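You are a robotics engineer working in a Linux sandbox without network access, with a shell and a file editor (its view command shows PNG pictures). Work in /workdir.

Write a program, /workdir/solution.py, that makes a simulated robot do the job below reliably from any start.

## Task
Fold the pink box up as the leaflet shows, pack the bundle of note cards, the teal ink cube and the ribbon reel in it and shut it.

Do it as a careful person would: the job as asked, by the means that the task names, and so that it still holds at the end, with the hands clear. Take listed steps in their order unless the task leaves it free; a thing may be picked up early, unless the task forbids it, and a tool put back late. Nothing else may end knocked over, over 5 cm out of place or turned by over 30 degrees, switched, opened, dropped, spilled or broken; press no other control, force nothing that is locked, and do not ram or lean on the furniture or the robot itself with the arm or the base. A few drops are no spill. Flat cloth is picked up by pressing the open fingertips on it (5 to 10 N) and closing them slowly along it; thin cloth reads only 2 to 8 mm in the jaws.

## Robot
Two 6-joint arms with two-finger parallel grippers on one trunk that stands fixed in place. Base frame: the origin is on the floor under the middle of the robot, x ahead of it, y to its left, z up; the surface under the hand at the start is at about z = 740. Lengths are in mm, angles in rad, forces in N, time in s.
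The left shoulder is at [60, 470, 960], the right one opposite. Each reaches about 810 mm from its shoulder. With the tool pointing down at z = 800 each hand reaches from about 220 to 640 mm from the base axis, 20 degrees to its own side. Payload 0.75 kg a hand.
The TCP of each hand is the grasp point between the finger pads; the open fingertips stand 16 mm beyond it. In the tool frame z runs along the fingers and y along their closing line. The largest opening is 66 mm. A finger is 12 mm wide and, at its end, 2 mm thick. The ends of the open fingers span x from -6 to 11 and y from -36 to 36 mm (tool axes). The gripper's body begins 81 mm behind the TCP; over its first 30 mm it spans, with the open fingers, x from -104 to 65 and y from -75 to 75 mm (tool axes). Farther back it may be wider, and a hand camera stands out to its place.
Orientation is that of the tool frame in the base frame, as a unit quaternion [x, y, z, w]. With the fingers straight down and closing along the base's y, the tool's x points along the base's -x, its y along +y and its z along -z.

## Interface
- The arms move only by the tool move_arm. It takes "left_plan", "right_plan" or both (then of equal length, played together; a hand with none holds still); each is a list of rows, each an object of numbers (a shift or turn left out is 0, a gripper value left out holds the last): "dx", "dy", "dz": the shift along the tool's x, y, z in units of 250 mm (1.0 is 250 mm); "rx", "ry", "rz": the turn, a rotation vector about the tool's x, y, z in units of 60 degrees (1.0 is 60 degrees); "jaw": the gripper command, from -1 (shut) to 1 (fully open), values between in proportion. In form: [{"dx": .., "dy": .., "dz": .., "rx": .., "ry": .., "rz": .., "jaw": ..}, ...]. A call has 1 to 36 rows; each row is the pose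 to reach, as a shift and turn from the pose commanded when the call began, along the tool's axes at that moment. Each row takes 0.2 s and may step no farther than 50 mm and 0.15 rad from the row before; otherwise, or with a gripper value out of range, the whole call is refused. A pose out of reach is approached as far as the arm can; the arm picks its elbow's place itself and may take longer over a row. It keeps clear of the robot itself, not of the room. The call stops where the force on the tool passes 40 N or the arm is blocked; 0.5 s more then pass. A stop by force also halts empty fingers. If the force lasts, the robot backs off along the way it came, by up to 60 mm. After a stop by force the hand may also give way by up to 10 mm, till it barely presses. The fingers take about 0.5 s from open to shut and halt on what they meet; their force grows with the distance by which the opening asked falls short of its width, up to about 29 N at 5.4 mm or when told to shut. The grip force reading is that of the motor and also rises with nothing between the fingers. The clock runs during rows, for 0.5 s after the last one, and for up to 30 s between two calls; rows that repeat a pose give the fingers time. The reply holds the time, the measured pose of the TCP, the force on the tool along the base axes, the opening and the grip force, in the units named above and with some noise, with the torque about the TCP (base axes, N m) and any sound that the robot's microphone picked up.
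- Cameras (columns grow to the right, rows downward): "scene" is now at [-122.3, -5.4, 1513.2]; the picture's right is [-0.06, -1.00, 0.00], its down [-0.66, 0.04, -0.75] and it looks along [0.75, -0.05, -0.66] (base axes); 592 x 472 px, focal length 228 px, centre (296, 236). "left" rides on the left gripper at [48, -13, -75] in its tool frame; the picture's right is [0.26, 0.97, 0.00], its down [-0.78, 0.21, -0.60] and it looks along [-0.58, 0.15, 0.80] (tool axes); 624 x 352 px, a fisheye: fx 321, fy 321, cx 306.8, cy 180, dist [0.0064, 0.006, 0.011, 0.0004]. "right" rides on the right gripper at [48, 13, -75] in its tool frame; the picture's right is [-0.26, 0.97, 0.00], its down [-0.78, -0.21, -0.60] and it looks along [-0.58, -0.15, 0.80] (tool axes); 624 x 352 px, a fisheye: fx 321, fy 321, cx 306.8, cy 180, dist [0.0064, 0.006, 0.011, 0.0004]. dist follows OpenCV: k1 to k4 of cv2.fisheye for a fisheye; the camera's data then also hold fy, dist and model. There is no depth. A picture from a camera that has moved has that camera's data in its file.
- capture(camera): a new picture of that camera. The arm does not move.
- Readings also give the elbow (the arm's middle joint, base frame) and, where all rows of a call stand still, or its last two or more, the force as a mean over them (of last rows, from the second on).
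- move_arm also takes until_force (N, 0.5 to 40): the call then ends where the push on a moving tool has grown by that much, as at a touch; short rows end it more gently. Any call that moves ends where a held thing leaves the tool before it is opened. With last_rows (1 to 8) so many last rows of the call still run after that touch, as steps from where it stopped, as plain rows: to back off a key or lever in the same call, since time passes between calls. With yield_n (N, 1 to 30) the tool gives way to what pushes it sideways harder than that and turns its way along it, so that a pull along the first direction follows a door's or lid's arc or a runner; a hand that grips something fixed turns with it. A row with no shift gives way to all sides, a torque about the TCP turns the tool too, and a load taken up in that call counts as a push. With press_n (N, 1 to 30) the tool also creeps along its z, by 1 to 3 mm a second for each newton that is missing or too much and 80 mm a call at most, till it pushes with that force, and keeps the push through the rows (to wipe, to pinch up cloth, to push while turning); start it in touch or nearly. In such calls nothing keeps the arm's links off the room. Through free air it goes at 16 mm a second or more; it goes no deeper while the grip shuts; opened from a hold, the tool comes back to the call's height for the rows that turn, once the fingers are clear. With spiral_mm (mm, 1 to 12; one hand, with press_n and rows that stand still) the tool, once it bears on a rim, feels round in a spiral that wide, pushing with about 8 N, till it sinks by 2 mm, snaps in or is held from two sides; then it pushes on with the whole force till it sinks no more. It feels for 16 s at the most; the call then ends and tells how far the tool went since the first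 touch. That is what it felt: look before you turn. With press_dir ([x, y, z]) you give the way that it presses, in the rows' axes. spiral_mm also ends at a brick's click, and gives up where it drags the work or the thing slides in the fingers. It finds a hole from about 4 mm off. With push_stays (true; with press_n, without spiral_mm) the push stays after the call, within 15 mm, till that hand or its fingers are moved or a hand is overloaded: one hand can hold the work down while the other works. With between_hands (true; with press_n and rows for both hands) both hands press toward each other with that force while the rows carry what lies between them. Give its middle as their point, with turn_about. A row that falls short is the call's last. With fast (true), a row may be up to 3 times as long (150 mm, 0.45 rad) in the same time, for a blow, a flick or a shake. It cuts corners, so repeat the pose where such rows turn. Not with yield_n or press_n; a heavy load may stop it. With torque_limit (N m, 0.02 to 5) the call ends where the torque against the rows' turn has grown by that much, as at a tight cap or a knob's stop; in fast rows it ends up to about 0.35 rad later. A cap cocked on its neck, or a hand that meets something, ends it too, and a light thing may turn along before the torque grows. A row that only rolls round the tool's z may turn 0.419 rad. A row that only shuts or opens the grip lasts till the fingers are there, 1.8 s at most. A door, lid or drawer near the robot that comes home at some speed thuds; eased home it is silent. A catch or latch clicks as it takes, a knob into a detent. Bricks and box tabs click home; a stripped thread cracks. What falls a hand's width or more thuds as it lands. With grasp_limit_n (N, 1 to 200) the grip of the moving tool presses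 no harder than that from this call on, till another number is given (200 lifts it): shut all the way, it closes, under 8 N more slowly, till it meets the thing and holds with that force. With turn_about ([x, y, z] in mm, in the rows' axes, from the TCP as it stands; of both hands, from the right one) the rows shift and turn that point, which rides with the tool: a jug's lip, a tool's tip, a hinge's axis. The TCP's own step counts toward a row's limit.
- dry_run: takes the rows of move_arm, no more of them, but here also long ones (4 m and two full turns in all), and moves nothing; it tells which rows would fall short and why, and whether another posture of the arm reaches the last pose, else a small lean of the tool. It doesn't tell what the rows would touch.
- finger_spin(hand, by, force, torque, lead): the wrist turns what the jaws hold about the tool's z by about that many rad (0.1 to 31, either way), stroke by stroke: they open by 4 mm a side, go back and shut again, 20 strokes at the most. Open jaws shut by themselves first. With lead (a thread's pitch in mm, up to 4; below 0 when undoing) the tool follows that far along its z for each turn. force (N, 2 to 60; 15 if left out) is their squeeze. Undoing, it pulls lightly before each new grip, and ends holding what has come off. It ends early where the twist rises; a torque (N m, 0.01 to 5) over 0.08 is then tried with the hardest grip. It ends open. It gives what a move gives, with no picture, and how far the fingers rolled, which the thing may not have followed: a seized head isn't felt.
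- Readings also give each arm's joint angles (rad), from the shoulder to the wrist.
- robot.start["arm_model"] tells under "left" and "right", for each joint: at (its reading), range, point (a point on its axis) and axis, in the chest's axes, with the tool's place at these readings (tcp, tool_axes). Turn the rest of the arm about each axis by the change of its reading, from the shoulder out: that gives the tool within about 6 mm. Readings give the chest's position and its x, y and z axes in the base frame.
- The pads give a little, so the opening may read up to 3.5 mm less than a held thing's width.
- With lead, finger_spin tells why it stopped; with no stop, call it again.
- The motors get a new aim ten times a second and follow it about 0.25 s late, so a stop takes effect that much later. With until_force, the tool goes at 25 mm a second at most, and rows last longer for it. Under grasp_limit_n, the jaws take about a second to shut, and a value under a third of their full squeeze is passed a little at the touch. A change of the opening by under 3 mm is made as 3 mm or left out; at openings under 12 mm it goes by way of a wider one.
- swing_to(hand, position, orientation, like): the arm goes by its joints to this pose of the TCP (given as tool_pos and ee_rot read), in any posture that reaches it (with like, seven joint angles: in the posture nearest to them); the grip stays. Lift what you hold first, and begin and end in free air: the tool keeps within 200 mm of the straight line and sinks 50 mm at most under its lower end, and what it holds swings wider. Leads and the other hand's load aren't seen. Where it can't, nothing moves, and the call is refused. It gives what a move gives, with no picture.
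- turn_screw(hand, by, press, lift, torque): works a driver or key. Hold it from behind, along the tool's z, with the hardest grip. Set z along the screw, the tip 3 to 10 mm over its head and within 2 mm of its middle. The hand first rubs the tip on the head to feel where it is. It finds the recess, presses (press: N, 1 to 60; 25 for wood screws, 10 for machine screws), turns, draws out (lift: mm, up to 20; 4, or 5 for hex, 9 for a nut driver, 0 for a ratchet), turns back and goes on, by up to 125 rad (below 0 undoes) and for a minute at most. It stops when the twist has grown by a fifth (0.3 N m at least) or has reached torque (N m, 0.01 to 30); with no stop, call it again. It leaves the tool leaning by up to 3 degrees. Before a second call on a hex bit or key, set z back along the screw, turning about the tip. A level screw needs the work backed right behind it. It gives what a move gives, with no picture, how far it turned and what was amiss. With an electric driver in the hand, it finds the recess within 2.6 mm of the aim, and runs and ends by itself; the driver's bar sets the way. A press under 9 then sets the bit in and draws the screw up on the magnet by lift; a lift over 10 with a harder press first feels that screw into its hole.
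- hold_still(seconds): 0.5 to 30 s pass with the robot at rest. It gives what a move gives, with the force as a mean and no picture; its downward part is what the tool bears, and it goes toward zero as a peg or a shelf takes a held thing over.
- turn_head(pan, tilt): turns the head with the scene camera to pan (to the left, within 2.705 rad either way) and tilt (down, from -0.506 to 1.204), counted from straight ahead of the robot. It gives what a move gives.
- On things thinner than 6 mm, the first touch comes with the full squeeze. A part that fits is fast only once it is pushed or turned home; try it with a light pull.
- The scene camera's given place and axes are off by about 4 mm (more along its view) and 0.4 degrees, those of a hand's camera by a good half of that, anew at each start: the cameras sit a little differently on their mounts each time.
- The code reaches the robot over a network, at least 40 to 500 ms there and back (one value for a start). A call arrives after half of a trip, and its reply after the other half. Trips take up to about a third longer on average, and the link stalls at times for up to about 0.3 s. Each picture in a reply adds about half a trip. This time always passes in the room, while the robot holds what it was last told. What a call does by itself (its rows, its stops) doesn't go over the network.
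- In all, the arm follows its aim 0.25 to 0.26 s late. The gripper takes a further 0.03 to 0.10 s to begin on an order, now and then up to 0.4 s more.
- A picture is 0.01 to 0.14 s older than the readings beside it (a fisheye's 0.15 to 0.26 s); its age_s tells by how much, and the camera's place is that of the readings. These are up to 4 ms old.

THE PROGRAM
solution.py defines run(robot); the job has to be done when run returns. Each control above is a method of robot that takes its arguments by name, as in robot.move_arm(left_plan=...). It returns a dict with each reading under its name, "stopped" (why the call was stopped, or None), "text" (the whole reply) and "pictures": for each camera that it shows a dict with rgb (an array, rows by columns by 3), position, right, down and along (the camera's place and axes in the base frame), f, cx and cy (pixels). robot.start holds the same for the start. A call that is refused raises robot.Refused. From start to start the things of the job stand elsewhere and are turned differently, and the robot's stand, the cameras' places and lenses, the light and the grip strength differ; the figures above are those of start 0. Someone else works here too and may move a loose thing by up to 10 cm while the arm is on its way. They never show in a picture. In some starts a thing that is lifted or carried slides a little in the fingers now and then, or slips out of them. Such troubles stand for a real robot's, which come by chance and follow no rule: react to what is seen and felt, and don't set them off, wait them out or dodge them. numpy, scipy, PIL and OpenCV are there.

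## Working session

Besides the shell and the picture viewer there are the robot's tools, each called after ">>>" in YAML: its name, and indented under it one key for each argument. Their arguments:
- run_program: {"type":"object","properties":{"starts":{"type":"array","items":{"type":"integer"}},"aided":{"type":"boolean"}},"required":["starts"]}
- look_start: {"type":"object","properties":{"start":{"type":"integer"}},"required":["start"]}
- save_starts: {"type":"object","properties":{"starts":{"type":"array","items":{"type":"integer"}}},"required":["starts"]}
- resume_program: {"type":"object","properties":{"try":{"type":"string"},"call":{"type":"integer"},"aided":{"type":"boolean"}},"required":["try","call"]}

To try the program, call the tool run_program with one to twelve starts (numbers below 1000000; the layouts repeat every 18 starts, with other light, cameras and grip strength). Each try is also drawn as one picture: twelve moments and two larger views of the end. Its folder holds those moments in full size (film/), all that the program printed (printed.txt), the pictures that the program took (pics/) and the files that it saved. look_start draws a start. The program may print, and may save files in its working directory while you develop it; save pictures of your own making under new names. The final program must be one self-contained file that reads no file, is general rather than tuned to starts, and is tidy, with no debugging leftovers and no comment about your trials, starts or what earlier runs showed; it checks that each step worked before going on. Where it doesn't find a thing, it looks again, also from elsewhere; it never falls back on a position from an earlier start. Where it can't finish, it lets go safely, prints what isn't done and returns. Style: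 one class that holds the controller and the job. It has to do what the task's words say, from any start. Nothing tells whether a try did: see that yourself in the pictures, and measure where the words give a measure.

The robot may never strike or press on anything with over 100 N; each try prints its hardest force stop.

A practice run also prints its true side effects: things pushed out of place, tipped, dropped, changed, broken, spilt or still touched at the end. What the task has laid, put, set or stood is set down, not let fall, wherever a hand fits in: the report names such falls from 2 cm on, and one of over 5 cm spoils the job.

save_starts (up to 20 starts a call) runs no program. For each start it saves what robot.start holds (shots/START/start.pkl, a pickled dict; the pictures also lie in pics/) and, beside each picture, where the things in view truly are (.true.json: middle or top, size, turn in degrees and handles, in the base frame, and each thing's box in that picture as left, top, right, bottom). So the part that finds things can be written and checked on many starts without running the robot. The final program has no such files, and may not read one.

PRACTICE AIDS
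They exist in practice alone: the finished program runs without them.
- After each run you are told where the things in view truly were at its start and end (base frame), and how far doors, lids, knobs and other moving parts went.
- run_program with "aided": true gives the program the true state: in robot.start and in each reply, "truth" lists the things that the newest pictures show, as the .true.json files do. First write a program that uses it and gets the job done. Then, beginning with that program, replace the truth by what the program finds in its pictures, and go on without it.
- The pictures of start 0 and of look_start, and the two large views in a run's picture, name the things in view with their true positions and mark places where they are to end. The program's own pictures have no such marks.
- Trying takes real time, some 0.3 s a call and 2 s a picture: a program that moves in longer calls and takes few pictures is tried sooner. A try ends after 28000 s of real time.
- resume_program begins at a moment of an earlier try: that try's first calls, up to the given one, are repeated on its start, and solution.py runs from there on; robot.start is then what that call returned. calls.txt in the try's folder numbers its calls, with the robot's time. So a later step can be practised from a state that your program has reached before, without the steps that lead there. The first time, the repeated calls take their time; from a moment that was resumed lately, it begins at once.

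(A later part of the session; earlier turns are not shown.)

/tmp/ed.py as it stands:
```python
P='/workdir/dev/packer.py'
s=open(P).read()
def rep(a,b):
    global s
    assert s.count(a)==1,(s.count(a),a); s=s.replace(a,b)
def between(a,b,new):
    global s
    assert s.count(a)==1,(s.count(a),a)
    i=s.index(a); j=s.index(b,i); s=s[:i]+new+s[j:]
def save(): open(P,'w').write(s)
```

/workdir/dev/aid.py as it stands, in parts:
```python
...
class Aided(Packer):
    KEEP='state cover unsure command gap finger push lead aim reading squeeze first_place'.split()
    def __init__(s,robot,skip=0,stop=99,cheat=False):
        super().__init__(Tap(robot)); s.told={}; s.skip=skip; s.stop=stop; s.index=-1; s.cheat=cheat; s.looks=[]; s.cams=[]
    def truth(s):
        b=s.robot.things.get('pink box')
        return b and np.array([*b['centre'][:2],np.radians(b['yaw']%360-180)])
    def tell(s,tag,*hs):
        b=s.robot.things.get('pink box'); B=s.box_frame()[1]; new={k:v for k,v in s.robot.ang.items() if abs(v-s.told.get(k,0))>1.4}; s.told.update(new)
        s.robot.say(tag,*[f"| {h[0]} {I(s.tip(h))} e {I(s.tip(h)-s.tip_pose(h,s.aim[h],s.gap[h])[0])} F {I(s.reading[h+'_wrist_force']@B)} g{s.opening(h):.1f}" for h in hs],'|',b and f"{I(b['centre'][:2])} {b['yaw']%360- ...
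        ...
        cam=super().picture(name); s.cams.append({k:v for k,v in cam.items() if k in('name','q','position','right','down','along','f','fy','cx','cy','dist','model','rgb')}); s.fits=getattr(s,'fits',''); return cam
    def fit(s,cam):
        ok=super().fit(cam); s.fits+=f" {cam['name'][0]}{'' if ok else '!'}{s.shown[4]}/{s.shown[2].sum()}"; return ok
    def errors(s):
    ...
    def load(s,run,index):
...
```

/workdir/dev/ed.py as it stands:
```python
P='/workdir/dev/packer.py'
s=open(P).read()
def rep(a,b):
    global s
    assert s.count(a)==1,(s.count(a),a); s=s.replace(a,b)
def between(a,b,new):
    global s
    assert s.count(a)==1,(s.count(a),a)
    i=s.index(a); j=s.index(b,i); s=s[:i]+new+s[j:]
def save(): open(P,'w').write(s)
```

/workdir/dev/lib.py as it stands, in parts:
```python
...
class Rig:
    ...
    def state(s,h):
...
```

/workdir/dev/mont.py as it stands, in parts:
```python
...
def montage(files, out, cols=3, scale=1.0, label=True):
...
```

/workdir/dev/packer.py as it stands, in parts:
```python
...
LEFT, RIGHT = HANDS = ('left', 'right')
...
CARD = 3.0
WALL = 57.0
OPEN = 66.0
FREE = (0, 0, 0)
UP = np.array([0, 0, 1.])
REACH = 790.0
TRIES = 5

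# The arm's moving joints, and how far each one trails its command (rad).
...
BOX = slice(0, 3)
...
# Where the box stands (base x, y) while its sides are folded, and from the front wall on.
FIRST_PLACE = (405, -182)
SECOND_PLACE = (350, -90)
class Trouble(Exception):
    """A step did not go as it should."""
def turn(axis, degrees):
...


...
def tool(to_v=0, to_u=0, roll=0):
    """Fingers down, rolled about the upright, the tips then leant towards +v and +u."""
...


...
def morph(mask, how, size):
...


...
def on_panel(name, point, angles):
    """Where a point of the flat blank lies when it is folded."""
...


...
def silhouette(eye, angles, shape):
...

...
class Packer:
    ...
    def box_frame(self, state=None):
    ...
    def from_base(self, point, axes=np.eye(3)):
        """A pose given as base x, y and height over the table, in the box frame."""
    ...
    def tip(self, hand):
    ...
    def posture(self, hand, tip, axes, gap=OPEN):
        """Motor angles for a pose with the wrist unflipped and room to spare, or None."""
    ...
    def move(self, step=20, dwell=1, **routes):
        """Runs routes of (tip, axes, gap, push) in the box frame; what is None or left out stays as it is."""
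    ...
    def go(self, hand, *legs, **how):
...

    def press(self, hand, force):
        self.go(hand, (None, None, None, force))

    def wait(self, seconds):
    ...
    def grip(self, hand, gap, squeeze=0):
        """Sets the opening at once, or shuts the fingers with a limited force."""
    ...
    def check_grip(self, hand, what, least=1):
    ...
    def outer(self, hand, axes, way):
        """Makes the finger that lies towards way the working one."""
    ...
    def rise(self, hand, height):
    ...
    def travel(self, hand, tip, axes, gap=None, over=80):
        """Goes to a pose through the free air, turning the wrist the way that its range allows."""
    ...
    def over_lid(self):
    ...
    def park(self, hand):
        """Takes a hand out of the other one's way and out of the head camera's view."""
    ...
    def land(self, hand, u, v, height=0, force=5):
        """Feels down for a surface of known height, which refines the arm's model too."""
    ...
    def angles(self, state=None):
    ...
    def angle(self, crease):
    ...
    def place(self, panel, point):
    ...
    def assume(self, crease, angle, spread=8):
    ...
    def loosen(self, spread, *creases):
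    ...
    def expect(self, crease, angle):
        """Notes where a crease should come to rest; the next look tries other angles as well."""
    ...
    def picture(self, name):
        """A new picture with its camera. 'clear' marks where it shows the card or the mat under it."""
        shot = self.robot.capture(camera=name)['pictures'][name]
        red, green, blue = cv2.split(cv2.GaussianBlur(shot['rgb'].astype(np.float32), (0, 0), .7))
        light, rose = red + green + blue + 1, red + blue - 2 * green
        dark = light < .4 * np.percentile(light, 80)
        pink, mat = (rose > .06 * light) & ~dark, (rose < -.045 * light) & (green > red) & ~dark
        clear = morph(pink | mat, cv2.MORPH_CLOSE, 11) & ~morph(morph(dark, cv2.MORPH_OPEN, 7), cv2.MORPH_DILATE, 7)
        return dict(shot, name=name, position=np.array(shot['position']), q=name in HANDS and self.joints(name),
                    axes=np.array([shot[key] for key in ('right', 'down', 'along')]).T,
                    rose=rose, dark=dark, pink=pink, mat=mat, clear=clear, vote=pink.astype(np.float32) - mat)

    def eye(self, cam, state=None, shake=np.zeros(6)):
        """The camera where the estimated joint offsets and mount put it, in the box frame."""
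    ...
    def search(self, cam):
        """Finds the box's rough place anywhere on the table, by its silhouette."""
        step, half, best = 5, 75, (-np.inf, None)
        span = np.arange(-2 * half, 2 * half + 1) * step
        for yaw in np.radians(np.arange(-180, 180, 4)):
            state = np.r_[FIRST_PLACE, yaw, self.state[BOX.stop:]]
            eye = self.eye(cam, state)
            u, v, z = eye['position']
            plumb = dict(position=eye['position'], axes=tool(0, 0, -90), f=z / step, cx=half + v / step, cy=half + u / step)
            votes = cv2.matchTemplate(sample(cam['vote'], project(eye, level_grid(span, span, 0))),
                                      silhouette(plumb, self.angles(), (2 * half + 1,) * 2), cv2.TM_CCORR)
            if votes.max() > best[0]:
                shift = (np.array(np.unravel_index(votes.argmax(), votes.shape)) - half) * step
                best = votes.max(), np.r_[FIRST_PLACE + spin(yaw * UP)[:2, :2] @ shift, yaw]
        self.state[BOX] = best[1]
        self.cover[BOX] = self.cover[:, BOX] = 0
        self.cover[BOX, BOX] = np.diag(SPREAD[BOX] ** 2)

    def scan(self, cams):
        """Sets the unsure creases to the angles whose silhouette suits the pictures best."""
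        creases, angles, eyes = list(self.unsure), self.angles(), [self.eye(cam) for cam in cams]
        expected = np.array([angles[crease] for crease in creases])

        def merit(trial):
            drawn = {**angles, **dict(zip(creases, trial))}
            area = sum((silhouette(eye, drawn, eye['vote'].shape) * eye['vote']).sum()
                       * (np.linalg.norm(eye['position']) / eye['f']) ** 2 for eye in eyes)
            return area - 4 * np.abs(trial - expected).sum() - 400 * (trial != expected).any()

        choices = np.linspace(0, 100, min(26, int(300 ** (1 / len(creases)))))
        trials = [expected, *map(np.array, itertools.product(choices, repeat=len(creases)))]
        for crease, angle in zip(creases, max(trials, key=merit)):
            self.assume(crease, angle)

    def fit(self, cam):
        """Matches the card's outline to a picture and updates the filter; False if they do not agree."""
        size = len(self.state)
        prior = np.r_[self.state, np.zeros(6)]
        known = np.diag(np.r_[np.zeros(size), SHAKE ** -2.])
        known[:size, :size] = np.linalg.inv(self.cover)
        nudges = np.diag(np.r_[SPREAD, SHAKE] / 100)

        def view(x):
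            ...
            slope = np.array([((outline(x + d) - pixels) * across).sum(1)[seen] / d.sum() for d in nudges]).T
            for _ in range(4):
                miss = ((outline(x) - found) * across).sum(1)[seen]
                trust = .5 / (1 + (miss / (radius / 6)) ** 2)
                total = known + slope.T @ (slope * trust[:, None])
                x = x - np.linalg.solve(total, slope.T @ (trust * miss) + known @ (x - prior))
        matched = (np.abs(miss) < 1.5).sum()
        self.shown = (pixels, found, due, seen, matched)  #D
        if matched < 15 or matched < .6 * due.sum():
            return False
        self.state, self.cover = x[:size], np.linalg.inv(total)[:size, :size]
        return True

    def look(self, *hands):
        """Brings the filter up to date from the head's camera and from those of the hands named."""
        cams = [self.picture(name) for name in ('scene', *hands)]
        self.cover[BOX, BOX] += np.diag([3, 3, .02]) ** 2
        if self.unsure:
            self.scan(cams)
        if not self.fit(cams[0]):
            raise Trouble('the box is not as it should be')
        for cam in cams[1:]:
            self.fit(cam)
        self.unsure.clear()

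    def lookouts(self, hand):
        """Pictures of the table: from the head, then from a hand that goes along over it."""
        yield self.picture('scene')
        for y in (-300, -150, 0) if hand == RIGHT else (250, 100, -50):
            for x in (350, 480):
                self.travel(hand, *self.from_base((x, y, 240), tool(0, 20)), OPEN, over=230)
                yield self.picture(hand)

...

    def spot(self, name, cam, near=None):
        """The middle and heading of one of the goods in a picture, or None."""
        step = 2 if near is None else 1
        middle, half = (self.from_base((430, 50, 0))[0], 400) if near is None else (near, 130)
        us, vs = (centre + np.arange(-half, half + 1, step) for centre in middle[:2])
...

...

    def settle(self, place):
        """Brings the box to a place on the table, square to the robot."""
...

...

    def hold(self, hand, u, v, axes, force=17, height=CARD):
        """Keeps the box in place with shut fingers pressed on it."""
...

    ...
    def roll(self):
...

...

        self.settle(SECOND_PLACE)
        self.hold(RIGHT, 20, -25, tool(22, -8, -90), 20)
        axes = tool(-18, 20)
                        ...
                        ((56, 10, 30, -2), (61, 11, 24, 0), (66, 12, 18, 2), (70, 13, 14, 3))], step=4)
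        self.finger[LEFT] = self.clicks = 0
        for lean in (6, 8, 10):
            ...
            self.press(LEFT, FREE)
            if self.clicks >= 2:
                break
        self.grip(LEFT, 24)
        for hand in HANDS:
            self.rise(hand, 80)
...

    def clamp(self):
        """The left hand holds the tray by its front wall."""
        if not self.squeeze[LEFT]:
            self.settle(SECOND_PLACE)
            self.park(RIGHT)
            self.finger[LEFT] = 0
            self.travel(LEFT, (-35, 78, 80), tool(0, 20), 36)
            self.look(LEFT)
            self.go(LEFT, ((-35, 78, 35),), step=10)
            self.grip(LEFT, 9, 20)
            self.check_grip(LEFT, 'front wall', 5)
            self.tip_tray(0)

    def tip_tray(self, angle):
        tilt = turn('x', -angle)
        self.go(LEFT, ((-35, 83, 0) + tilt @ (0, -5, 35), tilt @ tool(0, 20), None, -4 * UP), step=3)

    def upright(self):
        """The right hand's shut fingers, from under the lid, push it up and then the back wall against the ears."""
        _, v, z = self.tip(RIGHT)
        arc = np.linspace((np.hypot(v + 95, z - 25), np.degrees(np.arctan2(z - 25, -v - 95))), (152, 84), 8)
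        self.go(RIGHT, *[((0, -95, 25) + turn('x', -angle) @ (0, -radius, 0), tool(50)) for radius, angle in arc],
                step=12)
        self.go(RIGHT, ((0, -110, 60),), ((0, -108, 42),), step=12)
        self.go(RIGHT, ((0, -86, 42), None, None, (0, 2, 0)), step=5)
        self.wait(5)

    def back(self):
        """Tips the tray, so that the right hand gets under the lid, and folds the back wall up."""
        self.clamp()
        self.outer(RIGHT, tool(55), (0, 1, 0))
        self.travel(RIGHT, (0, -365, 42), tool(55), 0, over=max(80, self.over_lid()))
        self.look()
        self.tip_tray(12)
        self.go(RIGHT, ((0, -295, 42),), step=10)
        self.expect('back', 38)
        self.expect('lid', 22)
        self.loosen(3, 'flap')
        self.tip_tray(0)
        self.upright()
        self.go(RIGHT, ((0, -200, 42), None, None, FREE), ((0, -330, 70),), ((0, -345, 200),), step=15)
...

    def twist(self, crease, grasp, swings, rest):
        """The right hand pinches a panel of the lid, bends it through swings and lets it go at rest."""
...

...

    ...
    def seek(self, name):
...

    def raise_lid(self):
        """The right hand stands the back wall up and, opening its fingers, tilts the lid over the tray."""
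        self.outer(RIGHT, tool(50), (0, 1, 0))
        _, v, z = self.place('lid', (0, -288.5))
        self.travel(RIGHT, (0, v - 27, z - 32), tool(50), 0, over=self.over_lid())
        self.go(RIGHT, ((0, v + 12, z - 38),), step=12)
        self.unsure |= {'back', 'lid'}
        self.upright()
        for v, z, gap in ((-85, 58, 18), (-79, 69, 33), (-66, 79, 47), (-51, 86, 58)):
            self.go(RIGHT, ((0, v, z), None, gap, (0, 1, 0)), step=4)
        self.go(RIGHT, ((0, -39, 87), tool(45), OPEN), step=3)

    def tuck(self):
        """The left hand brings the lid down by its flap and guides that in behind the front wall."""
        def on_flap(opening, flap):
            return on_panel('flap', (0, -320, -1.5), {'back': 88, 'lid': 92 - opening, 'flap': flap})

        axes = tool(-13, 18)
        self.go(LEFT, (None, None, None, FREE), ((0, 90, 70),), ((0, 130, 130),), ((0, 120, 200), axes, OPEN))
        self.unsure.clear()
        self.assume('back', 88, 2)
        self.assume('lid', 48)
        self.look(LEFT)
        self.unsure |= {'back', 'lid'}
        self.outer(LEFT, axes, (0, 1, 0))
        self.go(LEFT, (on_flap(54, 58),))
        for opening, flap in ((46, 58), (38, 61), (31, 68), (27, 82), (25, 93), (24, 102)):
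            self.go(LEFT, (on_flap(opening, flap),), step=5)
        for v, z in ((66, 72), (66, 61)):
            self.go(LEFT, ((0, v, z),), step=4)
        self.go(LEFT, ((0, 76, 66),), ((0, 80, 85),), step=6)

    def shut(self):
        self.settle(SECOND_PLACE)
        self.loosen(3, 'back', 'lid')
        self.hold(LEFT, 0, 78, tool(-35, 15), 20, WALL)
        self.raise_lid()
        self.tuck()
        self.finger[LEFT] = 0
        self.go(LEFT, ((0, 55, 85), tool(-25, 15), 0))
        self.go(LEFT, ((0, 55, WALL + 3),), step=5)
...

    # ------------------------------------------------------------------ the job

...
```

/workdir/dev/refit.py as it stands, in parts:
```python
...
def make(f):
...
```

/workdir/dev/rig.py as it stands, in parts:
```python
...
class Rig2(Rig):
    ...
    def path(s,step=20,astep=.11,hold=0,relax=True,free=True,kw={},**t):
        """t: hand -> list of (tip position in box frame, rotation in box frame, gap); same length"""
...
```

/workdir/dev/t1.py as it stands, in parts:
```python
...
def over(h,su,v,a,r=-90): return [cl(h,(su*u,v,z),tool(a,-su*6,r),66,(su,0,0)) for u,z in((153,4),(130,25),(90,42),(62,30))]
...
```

View /tmp/m.png

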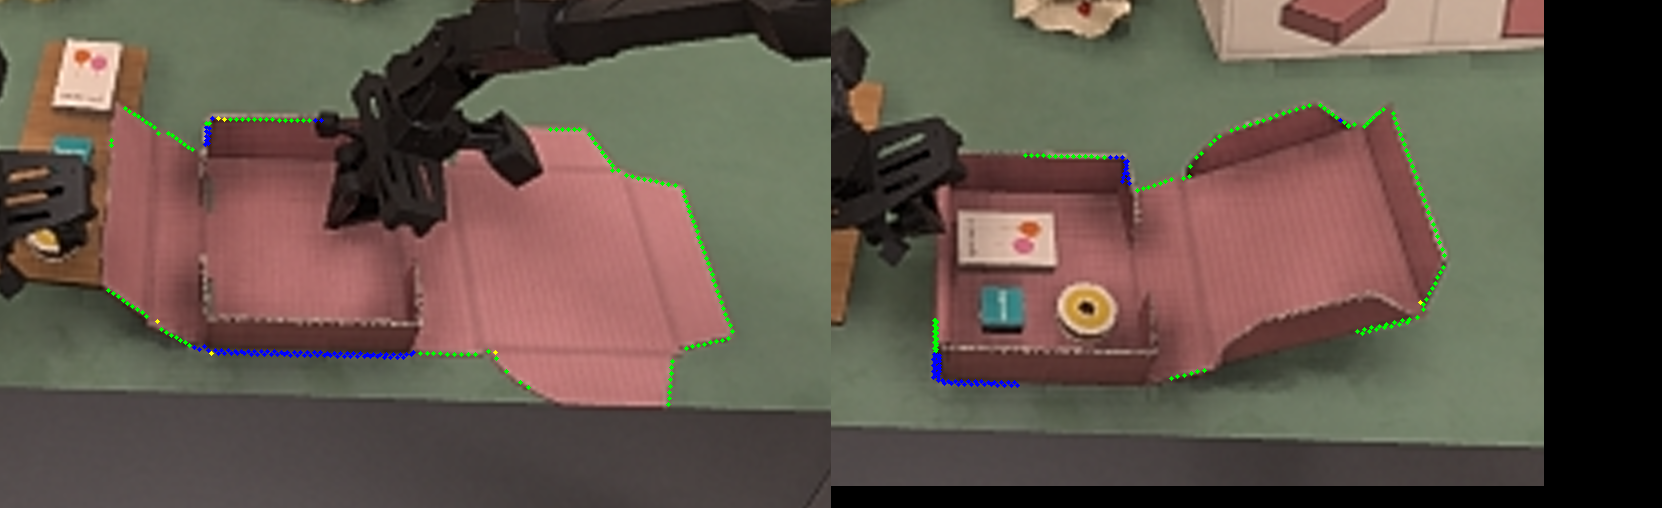

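```bash
cd /workdir; cat > /tmp/h.py <<'E'
import sys,glob; sys.path.insert(0,'/workdir/dev')
from refit import *
ims=[]
for st in (0,3,10,12,15):
    fs=sorted(glob.glob(f'/workdir/runs/079_start{st}/look_*.pkl'))
    f=[x for x in fs if 'clamp' in pickle.load(open(x,'rb'))['where']][0]
    p,cams,d=make(f[len('/workdir/runs/'):-4])
    for cam in cams:
        r,g,b=cv2.split(cv2.GaussianBlur(cam['rgb'].astype(np.float32),(0,0),.7)); light=r+g+b+1; p80=np.percentile(light,80)
        sil=morph(silhouette(p.eye(cam),p.angles(),r.shape)>0,cv2.MORPH_ERODE,5)
        q=cam['rose']/light; dk=cam['dark']
        out=dk&~morph(sil,cv2.MORPH_DILATE,15)
        print(st,cam['name'],'p80',int(p80),'dark outside: ratio',np.percentile(q[out],[5,50,95,99.5]).round(2),'rose',np.percentile(cam['rose'][out],[50,95,99.5]).round(0),'| pink',np.percentile(q[cam['pink']&sil],[5,50]).round(2), np.percentile(cam['rose'][cam['pink']&sil],[2,50]).round(0))
        new=dk&~((q>.12)&(cam['rose']>15))
        v=cv2.cvtColor(cam['rgb'],cv2.COLOR_RGB2BGR).copy(); v[dk&~new]=(0,255,255); ims.append(cv2.resize(v,(400,300)))
mont.montage(ims,'/tmp/m.png',4,1)
E
python3 /tmp/h.py
```

```text
0 scene p80 587 dark outside: ratio [0.01 0.03 0.06 0.08] rose [ 5.  8. 10.] | pink [0.13 0.15] [34. 72.]
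0 left p80 475 dark outside: ratio [-0.05  0.03  0.08  0.1 ] rose [ 2.  8. 13.] | pink [0.13 0.14] [40. 68.]
3 scene p80 540 dark outside: ratio [-0.02  0.    0.03  0.06] rose [0. 3. 5.] | pink [0.11 0.12] [30. 60.]
3 left p80 458 dark outside: ratio [-0.08  0.02  0.09  0.13] rose [ 1.  7. 12.] | pink [0.13 0.14] [38. 62.]
10 scene p80 536 dark outside: ratio [-0.02  0.01  0.03  0.07] rose [1. 4. 7.] | pink [0.11 0.13] [28. 58.]
10 left p80 489 dark outside: ratio [-0.09  0.01  0.06  0.1 ] rose [1. 5. 8.] | pink [0.13 0.14] [39. 66.]
12 scene p80 540 dark outside: ratio [-0.01  0.02  0.04  0.09] rose [ 3.  6. 10.] | pink [0.12 0.14] [31. 64.]
12 left p80 428 dark outside: ratio [-0.06  0.02  0.09  0.13] rose [ 2.  9. 13.] | pink [0.13 0.15] [38. 68.]
15 scene p80 489 dark outside: ratio [0.02 0.03 0.06 0.11] rose [ 4.  6. 11.] | pink [0.13 0.16] [28. 63.]
15 left p80 384 dark outside: ratio [-0.12  0.01  0.07  0.11] rose [0. 5. 9.] | pink [0.13 0.14] [31. 51.]
```

View /tmp/m.png

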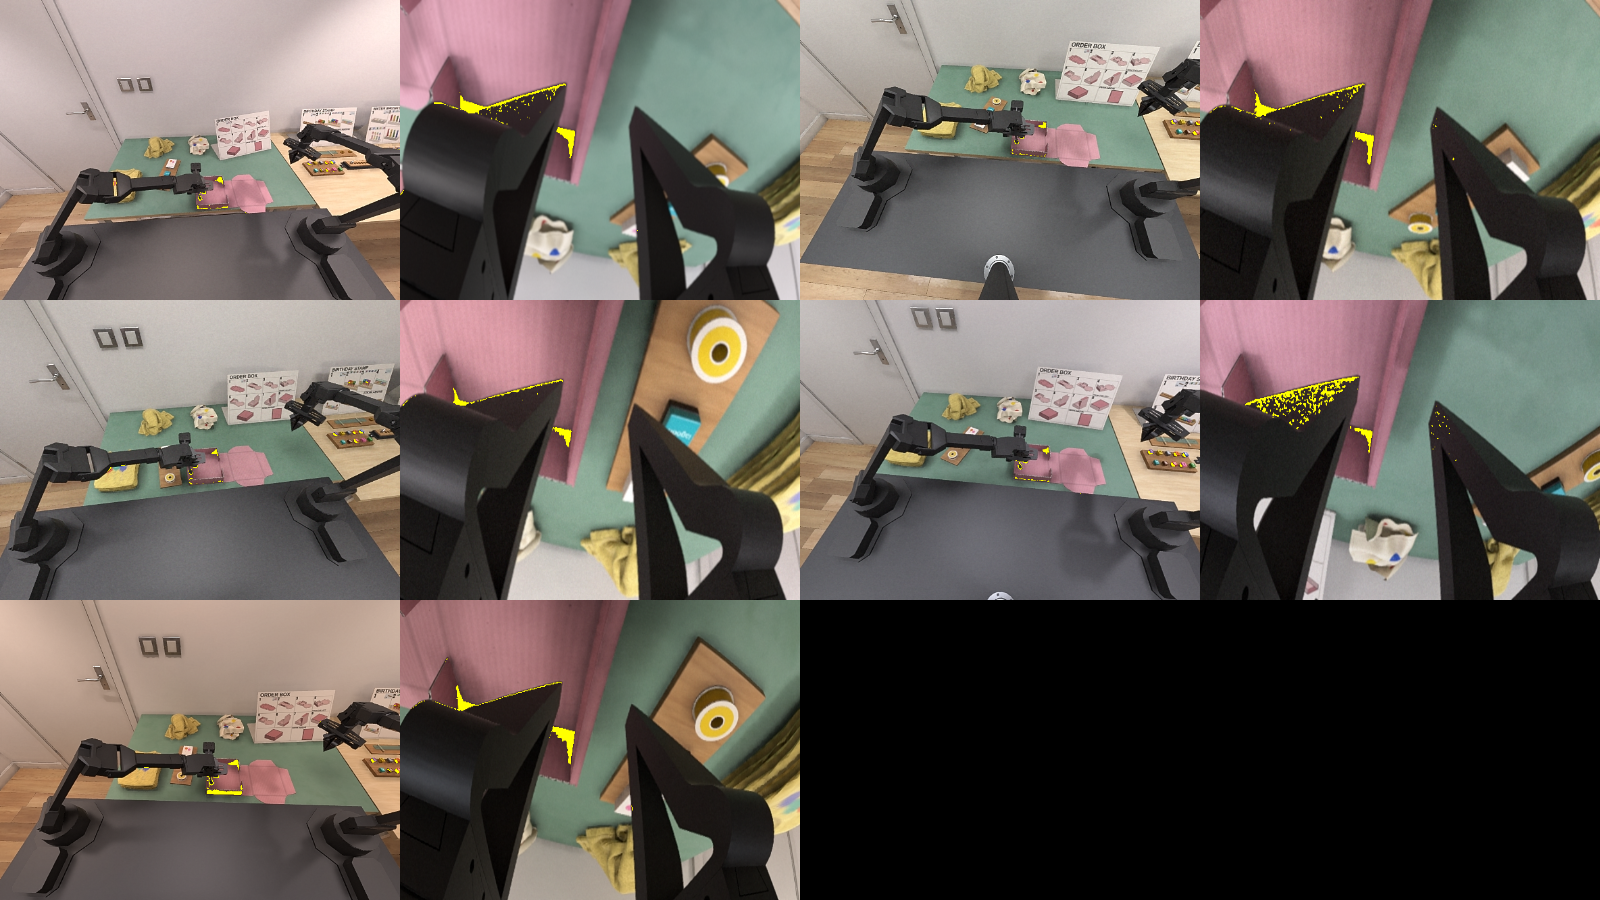

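```bash
cd /workdir/dev; cp packer.py old/packer_079.py; cat > /tmp/e.py <<'E'
from ed import *
rep("FIRST_PLACE = (405, -182)","FIRST_PLACE = (412, -182)")
rep("REACH = 790.0\n","REACH = 790.0\nNEAREST = 310.0\n")
rep("dark = light < .4 * np.percentile(light, 80)","dark = (light < .4 * np.percentile(light, 80)) & (np.abs(rose) < 20)")
rep('''    def press(self, hand, force):
''','''    def shove(self, hand, *legs, step=5):
        """Goes leg by leg, and gives up where the hand is held back."""
        for leg in legs:
            self.go(hand, leg, step=step)
            if np.linalg.norm(self.tip(hand) - leg[0]) > 10:
                raise Trouble(f'the {hand} hand is held back')

    def press(self, hand, force):
''')
rep('''        step, half, best = 5, 75, (-np.inf, None)
        span = np.arange(-2 * half, 2 * half + 1) * step
        for yaw in np.radians(np.arange(-180, 180, 4)):
''','''        step, half, best = 5, 75, (-np.inf, None)
        span = np.arange(-2 * half, 2 * half + 1) * step
        swing = 60 if self.state[BOX].any() else 180
        for yaw in self.state[2] + np.radians(np.arange(-swing, swing, 4)):
''')
rep('''        creases, angles, eyes = list(self.unsure), self.angles(), [self.eye(cam) for cam in cams]
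''','''        if not self.unsure:
            return
        creases, angles, eyes = list(self.unsure), self.angles(), [self.eye(cam) for cam in cams]
''')
rep("def fit(self, cam):","def fit(self, cam, least=15):")
rep("if matched < 15 or matched < .6 * due.sum():","if matched < max(least, .6 * due.sum()):")
rep('''        if self.unsure:
            self.scan(cams)
''','''        self.scan(cams)
''')
between('''        for y in (-300, -150, 0) if hand == RIGHT''','''    def spot(''','''        for y, x in itertools.product((-300, -150, 0) if hand == RIGHT else (250, 100, -50), (350, 480)):
            pose = self.from_base((x, y, 260), tool(-20 if hand == LEFT else 20, 20))
            if self.posture(hand, *pose) is not None:
                self.travel(hand, *pose, OPEN, over=250)
                yield self.picture(hand)

    def survey(self):
        """Clears the view and finds the box afresh."""
        for hand in HANDS:
            self.park(hand)
        before = self.state.copy(), self.cover.copy()
        for cam in self.lookouts(RIGHT):
            for _ in range(2):
                self.scan([cam])
                self.search(cam)
                self.scan([cam])
                if self.fit(cam, least=100):
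                    return self.park(RIGHT)
            self.state, self.cover = before[0].copy(), before[1].copy()
        raise Trouble('the box is not to be seen')

''')
between('''    def settle(self, place):''','''    def hold(self''','''    def settle(self, place, slack=12):
        """Brings the box to a place on the table, square to the robot."""
        for _ in range(4):
            if np.linalg.norm(self.state[:2] - place) < slack and abs(self.state[2]) < slack / 170:
                return
            for hand in HANDS:
                self.park(hand)
            if self.angle(('side', -1)) < 60:
                self.drag(place)
            elif self.angle('inner') < 60:
                self.slide(place, RIGHT, (-93, -10, 26), tool(0, 3, -90), CARD)
            else:
                self.slide(place, LEFT, (0, 78, 35), tool(0, 22), 9)
            self.state[BOX] = *place, 0
            self.cover[BOX, BOX] += np.diag([8, 8, .04]) ** 2
            self.survey()
        raise Trouble('the box does not go to its place')

    def purchase(self, hand, v, place):
        """A spot on the blank, with the tool's axes, at which a hand can press both here and at place."""
        origin, box = self.box_frame()
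        for u, lean in itertools.product((0, 55, -55), (1, .6, 1.3) if hand == LEFT else (0, -.6, -1)):
            axes = box.T @ tool(-27 * lean, 15 * abs(lean), -65 if hand == LEFT else -90)
            ends = (u, v), self.from_base((*np.add(place, (u, v)), 0))[0][:2]
            if (np.linalg.norm((origin + box @ (u, v, 0))[:2]) > NEAREST and
                    all(self.posture(hand, (*end, z), axes) is not None for end in ends for z in (-15, 120))):
                return (u, v), axes
        raise Trouble(f'the {hand} hand cannot reach the blank')

    def drag(self, place):
        """Slides the flat blank under the fingertips of both hands."""
        spots, routes = {}, {}
        for hand, v in ((LEFT, 160), (RIGHT, -200)):
            spots[hand], axes = self.purchase(hand, v, place)
            self.travel(hand, (*spots[hand], 110), axes, OPEN, over=110)
            self.look(hand)
        for hand, spot in spots.items():
            self.go(hand, ((*spot, 60), None, 0))
            height = self.land(hand, *spot, CARD)
            end = self.from_base((*np.add(place, spot), height))[0]
            way = end - (*spot, height)
            routes[hand] = [(None, None, None, -7 * UP),
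                            (end, None, None, 3 * way / (np.linalg.norm(way) + 2) - 7 * UP)]
        self.move(**routes, step=8)
        for hand in HANDS:
            self.rise(hand, 110)

    def slide(self, place, hand, tip, axes, width):
        """Slides the box by one of its walls."""
        self.take_wall(hand, tip, axes, width)
        self.go(hand, self.from_base(np.add(tip, (*place, 0)), axes), step=10, dwell=2)
        self.grip(hand, 24)
        self.rise(hand, 80)

    def take_wall(self, hand, tip, axes, width):
        self.finger[hand] = 0
        self.travel(hand, (*tip[:2], 80), axes, 36)
        self.look(hand)
        self.shove(hand, (tip,), step=10)
        self.grip(hand, width, 10 + width)
        self.check_grip(hand, 'wall', width / 3)

''')
rep('''        self.settle(SECOND_PLACE)
        self.hold(RIGHT, 20, -25''','''        if self.clicks >= 2:
            return
        self.settle(SECOND_PLACE)
        self.hold(RIGHT, 20, -25''')
rep("self.finger[LEFT] = self.clicks = 0","self.finger[LEFT] = 0")
between('''    def clamp(self):''','''    def twist(self''','''    def clamp(self):
        """The left hand holds the tray by its front wall."""
        if not self.squeeze[LEFT]:
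            self.settle(SECOND_PLACE, 20)
            self.park(RIGHT)
            self.take_wall(LEFT, (-35, 78, 35), tool(0, 20), 9)
            self.tip_tray(0)

    def tip_tray(self, angle):
        tilt = turn('x', -angle)
        self.go(LEFT, ((-35, 83, 0) + tilt @ (0, -5, 35), tilt @ tool(0, 20), None, -4 * UP), step=3)

    def swing_up(self):
        """The right hand's fingers, from under the lid's end, take the lid and the back wall up."""
        _, v, z = self.tip(RIGHT)
        radius, start = np.hypot(v + 95, z - 25), np.degrees(np.arctan2(z - 25, -v - 95))
        self.go(RIGHT, *[((0, -95, 25) + turn('x', -start - (84 - start) * t) @ (0, (radius - 152) * slid - radius, 0),
                          tool(50)) for t, slid in zip(np.linspace(.1, 1, 8), np.linspace(0, 1, 8))], step=12)

    def back(self):
        """Tips the tray, so that the right hand gets under the lid, and folds the back wall up against the ears."""
        if self.angle('back') > 28:
            return
        self.clamp()
        self.outer(RIGHT, tool(55), (0, 1, 0))
        self.travel(RIGHT, (0, -365, 38), tool(55), 0, over=max(80, self.over_lid()))
        self.look()
        self.unsure |= {'back', 'lid'}
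        self.tip_tray(16)
        self.shove(RIGHT, ((0, -315, 38),), ((0, -299, 38),), step=10)
        self.tip_tray(0)
        self.swing_up()
        self.go(RIGHT, ((0, -110, 60),), ((0, -108, 42),), step=12)
        self.expect('back', 40)
        self.expect('lid', 3)
        self.loosen(3, 'flap')
        self.shove(RIGHT, ((0, -86, 42), None, None, (0, 2, 0)))
        self.wait(5)
        self.go(RIGHT, ((0, -200, 42), None, None, FREE), ((0, -330, 70),), ((0, -345, 200),), step=15)
        self.look()
        if self.angle('back') < 28:
            raise Trouble('the back wall has not come up')

''')
rep('''        self.settle(SECOND_PLACE)
        middle, heading = self.seek(name)''','''        self.settle(SECOND_PLACE, 20)
        middle, heading = self.seek(name)''')
between('''    def raise_lid(self):''','''    # ------------------------------------------------------------------ the job''','''    def raise_lid(self):
        """The left hand is a stop for the tray. The right one stands the back wall up and tilts the lid over."""
        def on_lid(angle):
            return (0, -83, 55) + turn('x', -angle) @ (0, 0, 50)

        self.park(RIGHT)
        self.finger[LEFT] = 0
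        self.travel(LEFT, (0, 100, 45), tool(-45, 0, 90), OPEN)
        self.look(LEFT)
        self.go(LEFT, ((0, 87, 45),), step=5)
        self.outer(RIGHT, tool(50), (0, 1, 0))
        _, v, z = self.place('lid', (0, -288.5))
        self.travel(RIGHT, (0, v - 27, z - 32), tool(50), 0, over=self.over_lid())
        self.unsure |= {'back', 'lid'}
        if v < -130:
            self.go(RIGHT, ((0, v + 12, z - 38),), step=12)
            self.swing_up()
        self.go(RIGHT, ((0, -108, 108), None, OPEN), step=12)
        self.shove(RIGHT, *[(on_lid(angle),) for angle in (0, 14, 28, 41)], (on_lid(52), tool(48)), step=4)
        self.wait(6)

    def tuck(self):
        """The left hand brings the lid down by its flap and guides that in behind the front wall."""
        def on_flap(lid, flap):
            return on_panel('flap', (0, -320, -1.5), {'back': 88, 'lid': lid, 'flap': flap})

        axes = tool(-13, 18)
        self.go(LEFT, ((0, 130, 70),), step=10)
        self.travel(LEFT, (0, 130, 200), axes, OPEN, over=130)
        self.assume('back', 88, 2)
        self.assume('lid', 48)
        self.unsure.clear()
        try:
            self.look(LEFT)
        finally:
            self.unsure |= {'back', 'lid'}
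        if self.angle('back') < 80 or self.angle('lid') < 30:
            raise Trouble('the lid does not lean over the tray')
        self.outer(LEFT, axes, (0, 1, 0))
        self.go(LEFT, (on_flap(min(38, self.angle('lid') - 8), 58),))
        course = (46, 58), (54, 61), (61, 68), (65, 82), (67, 95), (68, 108)
        self.shove(LEFT, *[(on_flap(*angles),) for angles in course], ((0, 63, 72),), ((0, 64, 61),))
        self.go(LEFT, ((0, 76, 66),), ((0, 80, 85),), step=6)

    def shut(self):
        self.settle(SECOND_PLACE, 20)
        if self.angle('back') + self.angle('lid') < 155:
            self.loosen(3, 'back', 'lid')
            self.raise_lid()
            self.tuck()
        self.finger[LEFT] = 0
        self.travel(LEFT, (0, 55, 85), tool(-25, 15), 0)
        self.shove(LEFT, ((0, 55, WALL + 10),), ((0, 55, WALL + 3),))
        for force in (2, 6, 10, 14):
            self.go(LEFT, ((0, 55, WALL - 1), None, None, -force * UP), step=2)
            if self.tip(LEFT)[2] < WALL + .5:
                break
        self.rise(RIGHT, 130)
        self.wait(8)
        self.expect('back', 88)
        self.expect('lid', 92)
        self.survey()
        if self.angle('back') + self.angle('lid') < 174:
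            raise Trouble('the lid is not down')

''')
save()
E
python3 /tmp/e.py || (cd /workdir/dev && PYTHONPATH=. python3 /tmp/e.py); sed -i 's/def fit(s,cam):/def fit(s,cam,**k):/; s/ok=super().fit(cam);/ok=super().fit(cam,**k);/; s/squeeze first_place/squeeze first_place clicks/' aid.py; cd /workdir; for s in 6 12 10 15; do python3 dev/fk.py $s; done
```

```text
front>lift>stroke:810 24 finger eye
front>lift>stroke:812 24 finger eye
fake done 344 calls 875 s
front>lift>stroke:810 24 finger eye
front>lift>stroke:812 24 finger eye
fake done 344 calls 876 s
front>lift>stroke:810 24 finger eye
front>lift>stroke:812 24 finger eye
fake done 344 calls 877 s
front>lift>stroke:810 24 finger eye
front>lift>stroke:812 24 finger eye
fake done 344 calls 877 s
```

```bash
cd /workdir/dev; cat > /tmp/e.py <<'E'
from ed import *
rep('''            self.loosen(3, 'back', 'lid')
            self.raise_lid()''','''            self.loosen(3, 'back', 'lid')
            self.assume('flap', 57, 3)
            self.raise_lid()''')
rep('''        self.expect('lid', 92)
        self.survey()''','''        self.expect('lid', 92)
        self.assume('flap', 88, 3)
        self.survey()''')
save()
E
PYTHONPATH=. python3 /tmp/e.py; grep -c purchase packer.py; cd /workdir; cat solution.py; cat > solution.py <<'E'
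import sys; sys.path.insert(0,'/workdir/dev')
from aid import *
def run(robot):
    Aided(robot).load('079_start0',17).run()
E
```

```text
2
import sys; sys.path.insert(0,'/workdir/dev')
from aid import *
def run(robot):
    Aided(robot).run()
```

>>> resume_program:
  try: "079_start0"
  call: 470
  aided: true

```text
start 0: the program ran to its end; ended at 1251 s after 44 calls; force stops 0; side effects: none; picture: runs/080_start0/film.png
truly, at the start (base frame, mm): pink box middle [361.0, -77.0, 741.0], turned 179.0 degrees; bundle of note cards middle [596.0, 139.0, 757.0], turned -103.0 degrees; pink box inside top [361.0, -78.0, 743.0], turned 179.0 degrees; teal ink cube middle [506.0, 159.0, 757.0], turned -103.0 degrees; ribbon reel middle [432.0, 176.0, 757.0], turned -103.0 degrees; folded yellow t-shirt middle [431.0, 411.0, 792.0], turned -90.0 degrees; pink box front wall middle [363.0, 32.0, 741.0], turned to -0.0 degrees (shut 90.0, open 0.0); pink box right side middle [243.0, -75.0, 741.0], turned to -0.0 degrees (shut 90.0, open 0.0); folded yellow t-shirt middle [437.0, 405.0, 771.0], turned -89.0 degrees; pink box inner wall middle [363.0, 91.0, 741.0], turned to -0.0 degrees (shut 90.0, open 0.0); pink box wall top middle [363.0, 61.0, 741.0], turned to -0.0 degrees (shut 90.0, open 0.0); order board middle [520.0, 156.0, 744.0], turned -103.0 degrees; pink box back wall middle [360.0, -185.0, 741.0], turned to -0.0 degrees (shut 90.0, open 0.0); pink box right front ear middle [245.0, 32.0, 741.0], turned to -0.0 degrees (shut 90.0, open 0.0); pink box left side middle [479.0, -78.0, 741.0], turned to -0.0 degrees (shut 90.0, open 0.0); folded yellow t-shirt middle [440.0, 409.0, 750.0], turned -91.0 degrees
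truly, at the end (base frame, mm): pink box middle [352.0, -106.0, 741.0], turned 179.0 degrees; bundle of note cards middle [385.0, -86.0, 751.0], turned 179.0 degrees; teal ink cube middle [316.0, -77.0, 751.0], turned 179.0 degrees; folded yellow t-shirt middle [431.0, 411.0, 792.0], turned -90.0 degrees; folded yellow t-shirt middle [437.0, 405.0, 771.0], turned -89.0 degrees; folded yellow t-shirt middle [440.0, 409.0, 750.0], turned -91.0 degrees; pink box back wall middle [351.0, -188.0, 768.0], turned to 87.2 degrees (shut 90.0, open 0.0); teal letter peg middle [457.0, -767.0, 762.0], turned -90.0 degrees; purple letter peg middle [523.0, -767.0, 762.0], turned -90.0 degrees; order board middle [520.0, 156.0, 744.0], turned -103.0 degrees; brown letter peg middle [457.0, -807.0, 762.0], turned -90.0 degrees; pink box lid middle [352.0, -113.0, 801.0], turned to 87.6 degrees (shut 90.0, open 0.0); yellow letter peg middle [523.0, -807.0, 762.0], turned -90.0 degrees; red letter peg middle [457.0, -847.0, 762.0], turned -90.0 degrees; pink box right lid wing middle [264.0, -107.0, 781.0], turned to 88.8 degrees (shut 90.0, open 0.0); pink box left side middle [444.0, -107.0, 768.0], turned to 89.2 degrees (shut 90.0, open 0.0)
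truly, parts that move: pink box front wall turns from 90 (shut) to 0 (open) degrees: -0 at the start, -3.4 to 90.8 on the way, 89.6 at the end; pink box right side turns from 90 (shut) to 0 (open) degrees: -0 at the start, -0 to 147 on the way, 89.3 at the end; pink box inner wall turns from 90 (shut) to 0 (open) degrees: -0 at the start, -1.5 to 109.9 on the way, 99.6 at the end; pink box wall top turns from 90 (shut) to 0 (open) degrees: -0 at the start, -0.2 to 97.3 on the way, 79.5 at the end; pink box back wall turns from 90 (shut) to 0 (open) degrees: -0 at the start, -0.5 to 90.5 on the way, 87.2 at the end; pink box right front ear turns from 90 (shut) to 0 (open) degrees: -0 at the start, -28.2 to 145 on the way, 89.6 at the end; pink box left side turns from 90 (shut) to 0 (open) degrees: -0 at the start, -0 to 143.6 on the way, 89.2 at the end; pink box right back ear turns from 90 (shut) to 0 (open) degrees: 0 at the start, -28.1 to 146.4 on the way, 89.4 at the end
The box is folded, packed and shut.
```

```bash
cd /workdir; cut -c1-190 runs/080_start0/log.txt
```

```text
470 === STEP 17 shut the lid []
472 shut>raise_lid>travel:464 | l -2 105 44 e -2 5 -1 F -4 3 1 g65.9 | 348 -97 0 fw=90 rs=89 iw=100 wt=79 bw=33 rfe=90 ls=89 rbe=86 lf=56 llw=90 rlw=90 lfe=90 lbe=87
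474 shut>raise_lid:1120 LOOK  s381/388 l52/54 err [4.4 5.1 0.7] lfe=84/90 wt=85/79
475 shut>raise_lid:1121 | l -2 91 41 e -2 4 -4 F 0 0 -3 g65.9 | 348 -97 0 
476 shut>raise_lid>travel:464 | r -2 -281 79 e -2 2 -1 F -2 0 -4 g0.0 | 348 -97 0 
477 shut>raise_lid:1127 | r -3 -243 74 e -3 1 -0 F 0 0 -3 g0.0 | 348 -97 0 
478 shut>raise_lid>swing_up:977 | r 1 -113 174 e 1 -2 -2 F 2 0 -4 g0.0 | 349 -96 0 bw=78 l=4
479 shut>raise_lid:1129 | r 0 -109 110 e 0 -1 2 F -1 -1 -1 g65.4 | 349 -94 0 bw=75 rbe=89 lbe=88
480 shut>raise_lid>shove:425 | r -1 -86 103 e -1 -3 -2 F -0 -1 -2 g65.4 | 349 -94 0 bw=88
481 shut>raise_lid>shove:425 | r 0 -73 102 e 0 -2 -1 F 1 -2 -2 g65.4 | 349 -94 0 bw=90 rbe=90 l=12 lbe=90
482 shut>raise_lid>shove:425 | r 1 -62 99 e 1 -2 -0 F 0 -2 -2 g65.8 | 349 -94 0 l=25
483 shut>raise_lid>shove:425 | r 0 -51 92 e 0 -1 -0 F 2 -1 -1 g65.4 | 348 -93 0 l=39
484 shut>raise_lid>shove:425 | r 0 -44 87 e 0 -1 1 F 2 -2 -0 g65.3 | 348 -93 0 l=50
485 shut>raise_lid:1131 wait | 348 -93 0 
486 shut>tuck:1139 | l 3 131 71 e 3 1 1 F 0 -0 0 g65.9 | 348 -93 0 
487 shut>tuck>travel>rise:450 | l 4 132 131 e 1 1 1 F 1 0 -2 g65.9 | 348 -93 0 
488 shut>tuck>travel:464 | l -1 129 199 e -1 -1 -1 F 1 -2 -0 g65.9 | 347 -92 0 l=48
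490 shut>tuck:1145 LOOK  s312/335 l76/86 err [5.4 2.4 0.8] lfe=84/90 wt=85/79
491 shut>tuck:1151 | l -1 39 176 e -1 1 -2 F -3 7 -4 g65.9 | 347 -91 0 
492 shut>tuck>shove:425 | l -2 54 158 e -2 -1 -3 F -2 3 -3 g65.9 | 347 -91 0 
493 shut>tuck>shove:425 | l -1 67 140 e -1 -0 1 F 1 -3 0 g65.9 | 347 -91 0 lf=62 l=52
494 shut>tuck>shove:425 | l 0 74 117 e 0 0 1 F 5 -9 2 g65.9 | 348 -92 0 lf=68 l=59
495 shut>tuck>shove:425 | l -0 75 97 e -0 2 -2 F 2 -2 -1 g65.9 | 348 -97 1 lf=71 l=66
496 shut>tuck>shove:425 | l 1 69 88 e 1 1 -2 F 7 -14 1 g65.9 | 348 -97 0 lf=86 l=69
497 shut>tuck>shove:425 | l 1 64 86 e 1 2 0 F -2 6 -2 g65.9 | 349 -97 0 bw=89 lf=96
498 shut>tuck>shove:425 | l 0 65 71 e 0 2 -1 F 2 -2 1 g65.9 | 348 -97 0 lf=98 l=75
499 shut>tuck>shove:425 | l 0 65 64 e 0 1 3 F 0 1 0 g65.9 | 349 -97 0 l=79
500 shut>tuck:1154 | l -0 77 86 e -0 -3 1 F 6 -12 0 g65.9 | 348 -95 0 bw=86 lf=93
501 shut>travel:464 | l 2 55 90 e 2 0 5 F 1 1 2 g7.8 | 350 -98 0 lf=125
502 shut>shove:425 | l 2 60 65 e 2 5 -2 F 2 2 1 g8.2 | 350 -98 0 lf=113 l=89
503 shut>shove:425 | l 4 59 62 e 4 4 2 F -3 12 2 g8.2 | 352 -99 -1 
504 >shut:1167 | l 5 58 61 e 5 3 5 F -3 16 16 g8.2 | 352 -100 -1 
505 >shut:1167 | l 5 58 61 e 5 3 5 F -2 13 11 g8.2 | 353 -101 -1 lf=114
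506 >shut:1167 | l 5 58 61 e 5 3 5 F 4 1 16 g8.0 | 353 -101 -1 l=90
507 >shut:1167 | l 5 58 60 e 5 3 4 F 5 2 15 g8.0 | 353 -101 -1 lf=117
508 shut>rise:450 | r 1 -49 131 e -1 1 1 F 2 -0 -1 g65.6 | 352 -101 -1 bw=88 lf=119
509 >shut:1171 wait | 352 -102 -1 lf=126 lbe=92
510 !! stopped in row 7 (left hand): the held thing left the tool; the commanded pose is now the measured one
511 shut>survey>park>travel>rise:450 | l 3 54 116 e -0 -5 6 F -2 5 -2 g0.0 | 352 -106 -1 lf=91 l=88 lbe=89
512 shut>survey>park>travel:464 | l -43 486 209 e 3 -4 -1 F 3 -3 0 g0.0 | 352 -106 -1 
513 shut>survey>park>travel:464 | r 3 -388 220 e 1 2 -0 F 7 -1 3 g65.6 | 352 -106 -1 
514 >shut:1175 SURVEY  s404/414 err [4.3 4.9 0.7] lfe=84/90 wt=85/80 bw=83/87
514 --- END 17 True t=1250 fw=90 rs=89 iw=100 wt=80 bw=87 rfe=90 ls=89 rbe=89 lf=91 l=88 llw=89 rlw=89 lfe=90 lbe=89
```

View /workdir/runs/080_start0/film.png

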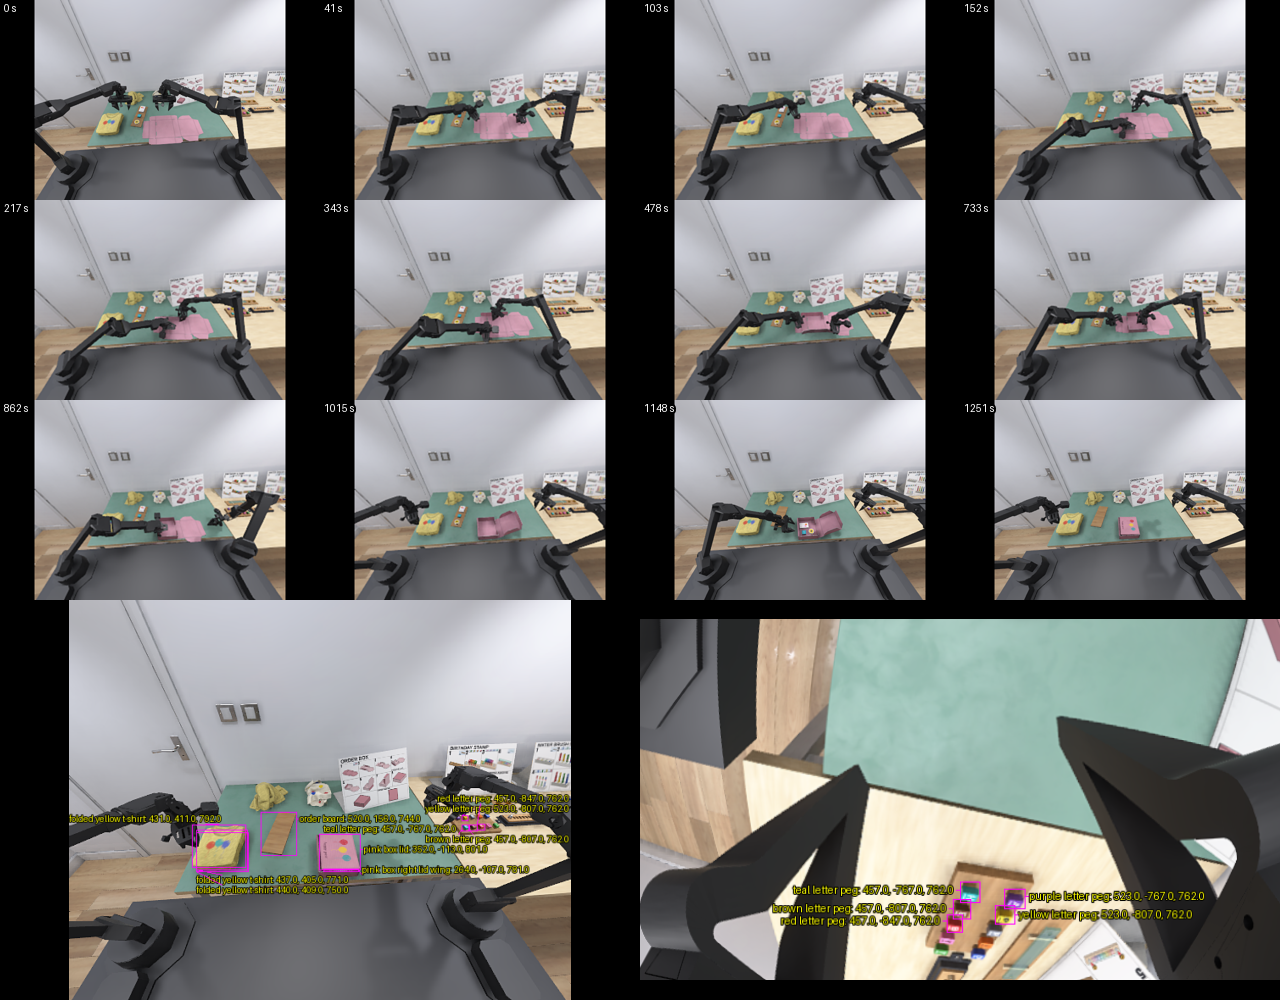

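```bash
cd /workdir/dev; cat > /tmp/e.py <<'E'
from ed import *
rep('''        self.go(LEFT, ((0, 76, 66),), ((0, 80, 85),), step=6)
''','''        self.go(LEFT, ((0, 76, 66),), ((0, 80, 85),), ((0, 80, 125),), step=6)
''')
rep('''        self.travel(LEFT, (0, 55, 85), tool(-25, 15), 0)
        self.shove(LEFT, ((0, 55, WALL + 10),), ((0, 55, WALL + 3),))
''','''        self.travel(LEFT, (0, 50, 120), tool(-25, 15), 0, over=120)
        self.shove(LEFT, *[((0, 50, WALL + z),) for z in (25, 12, 3)])
''')
rep("((0, 55, WALL - 1), None","((0, 50, WALL - 1), None")
save()
E
PYTHONPATH=. python3 /tmp/e.py
```

```text
(no output)
```

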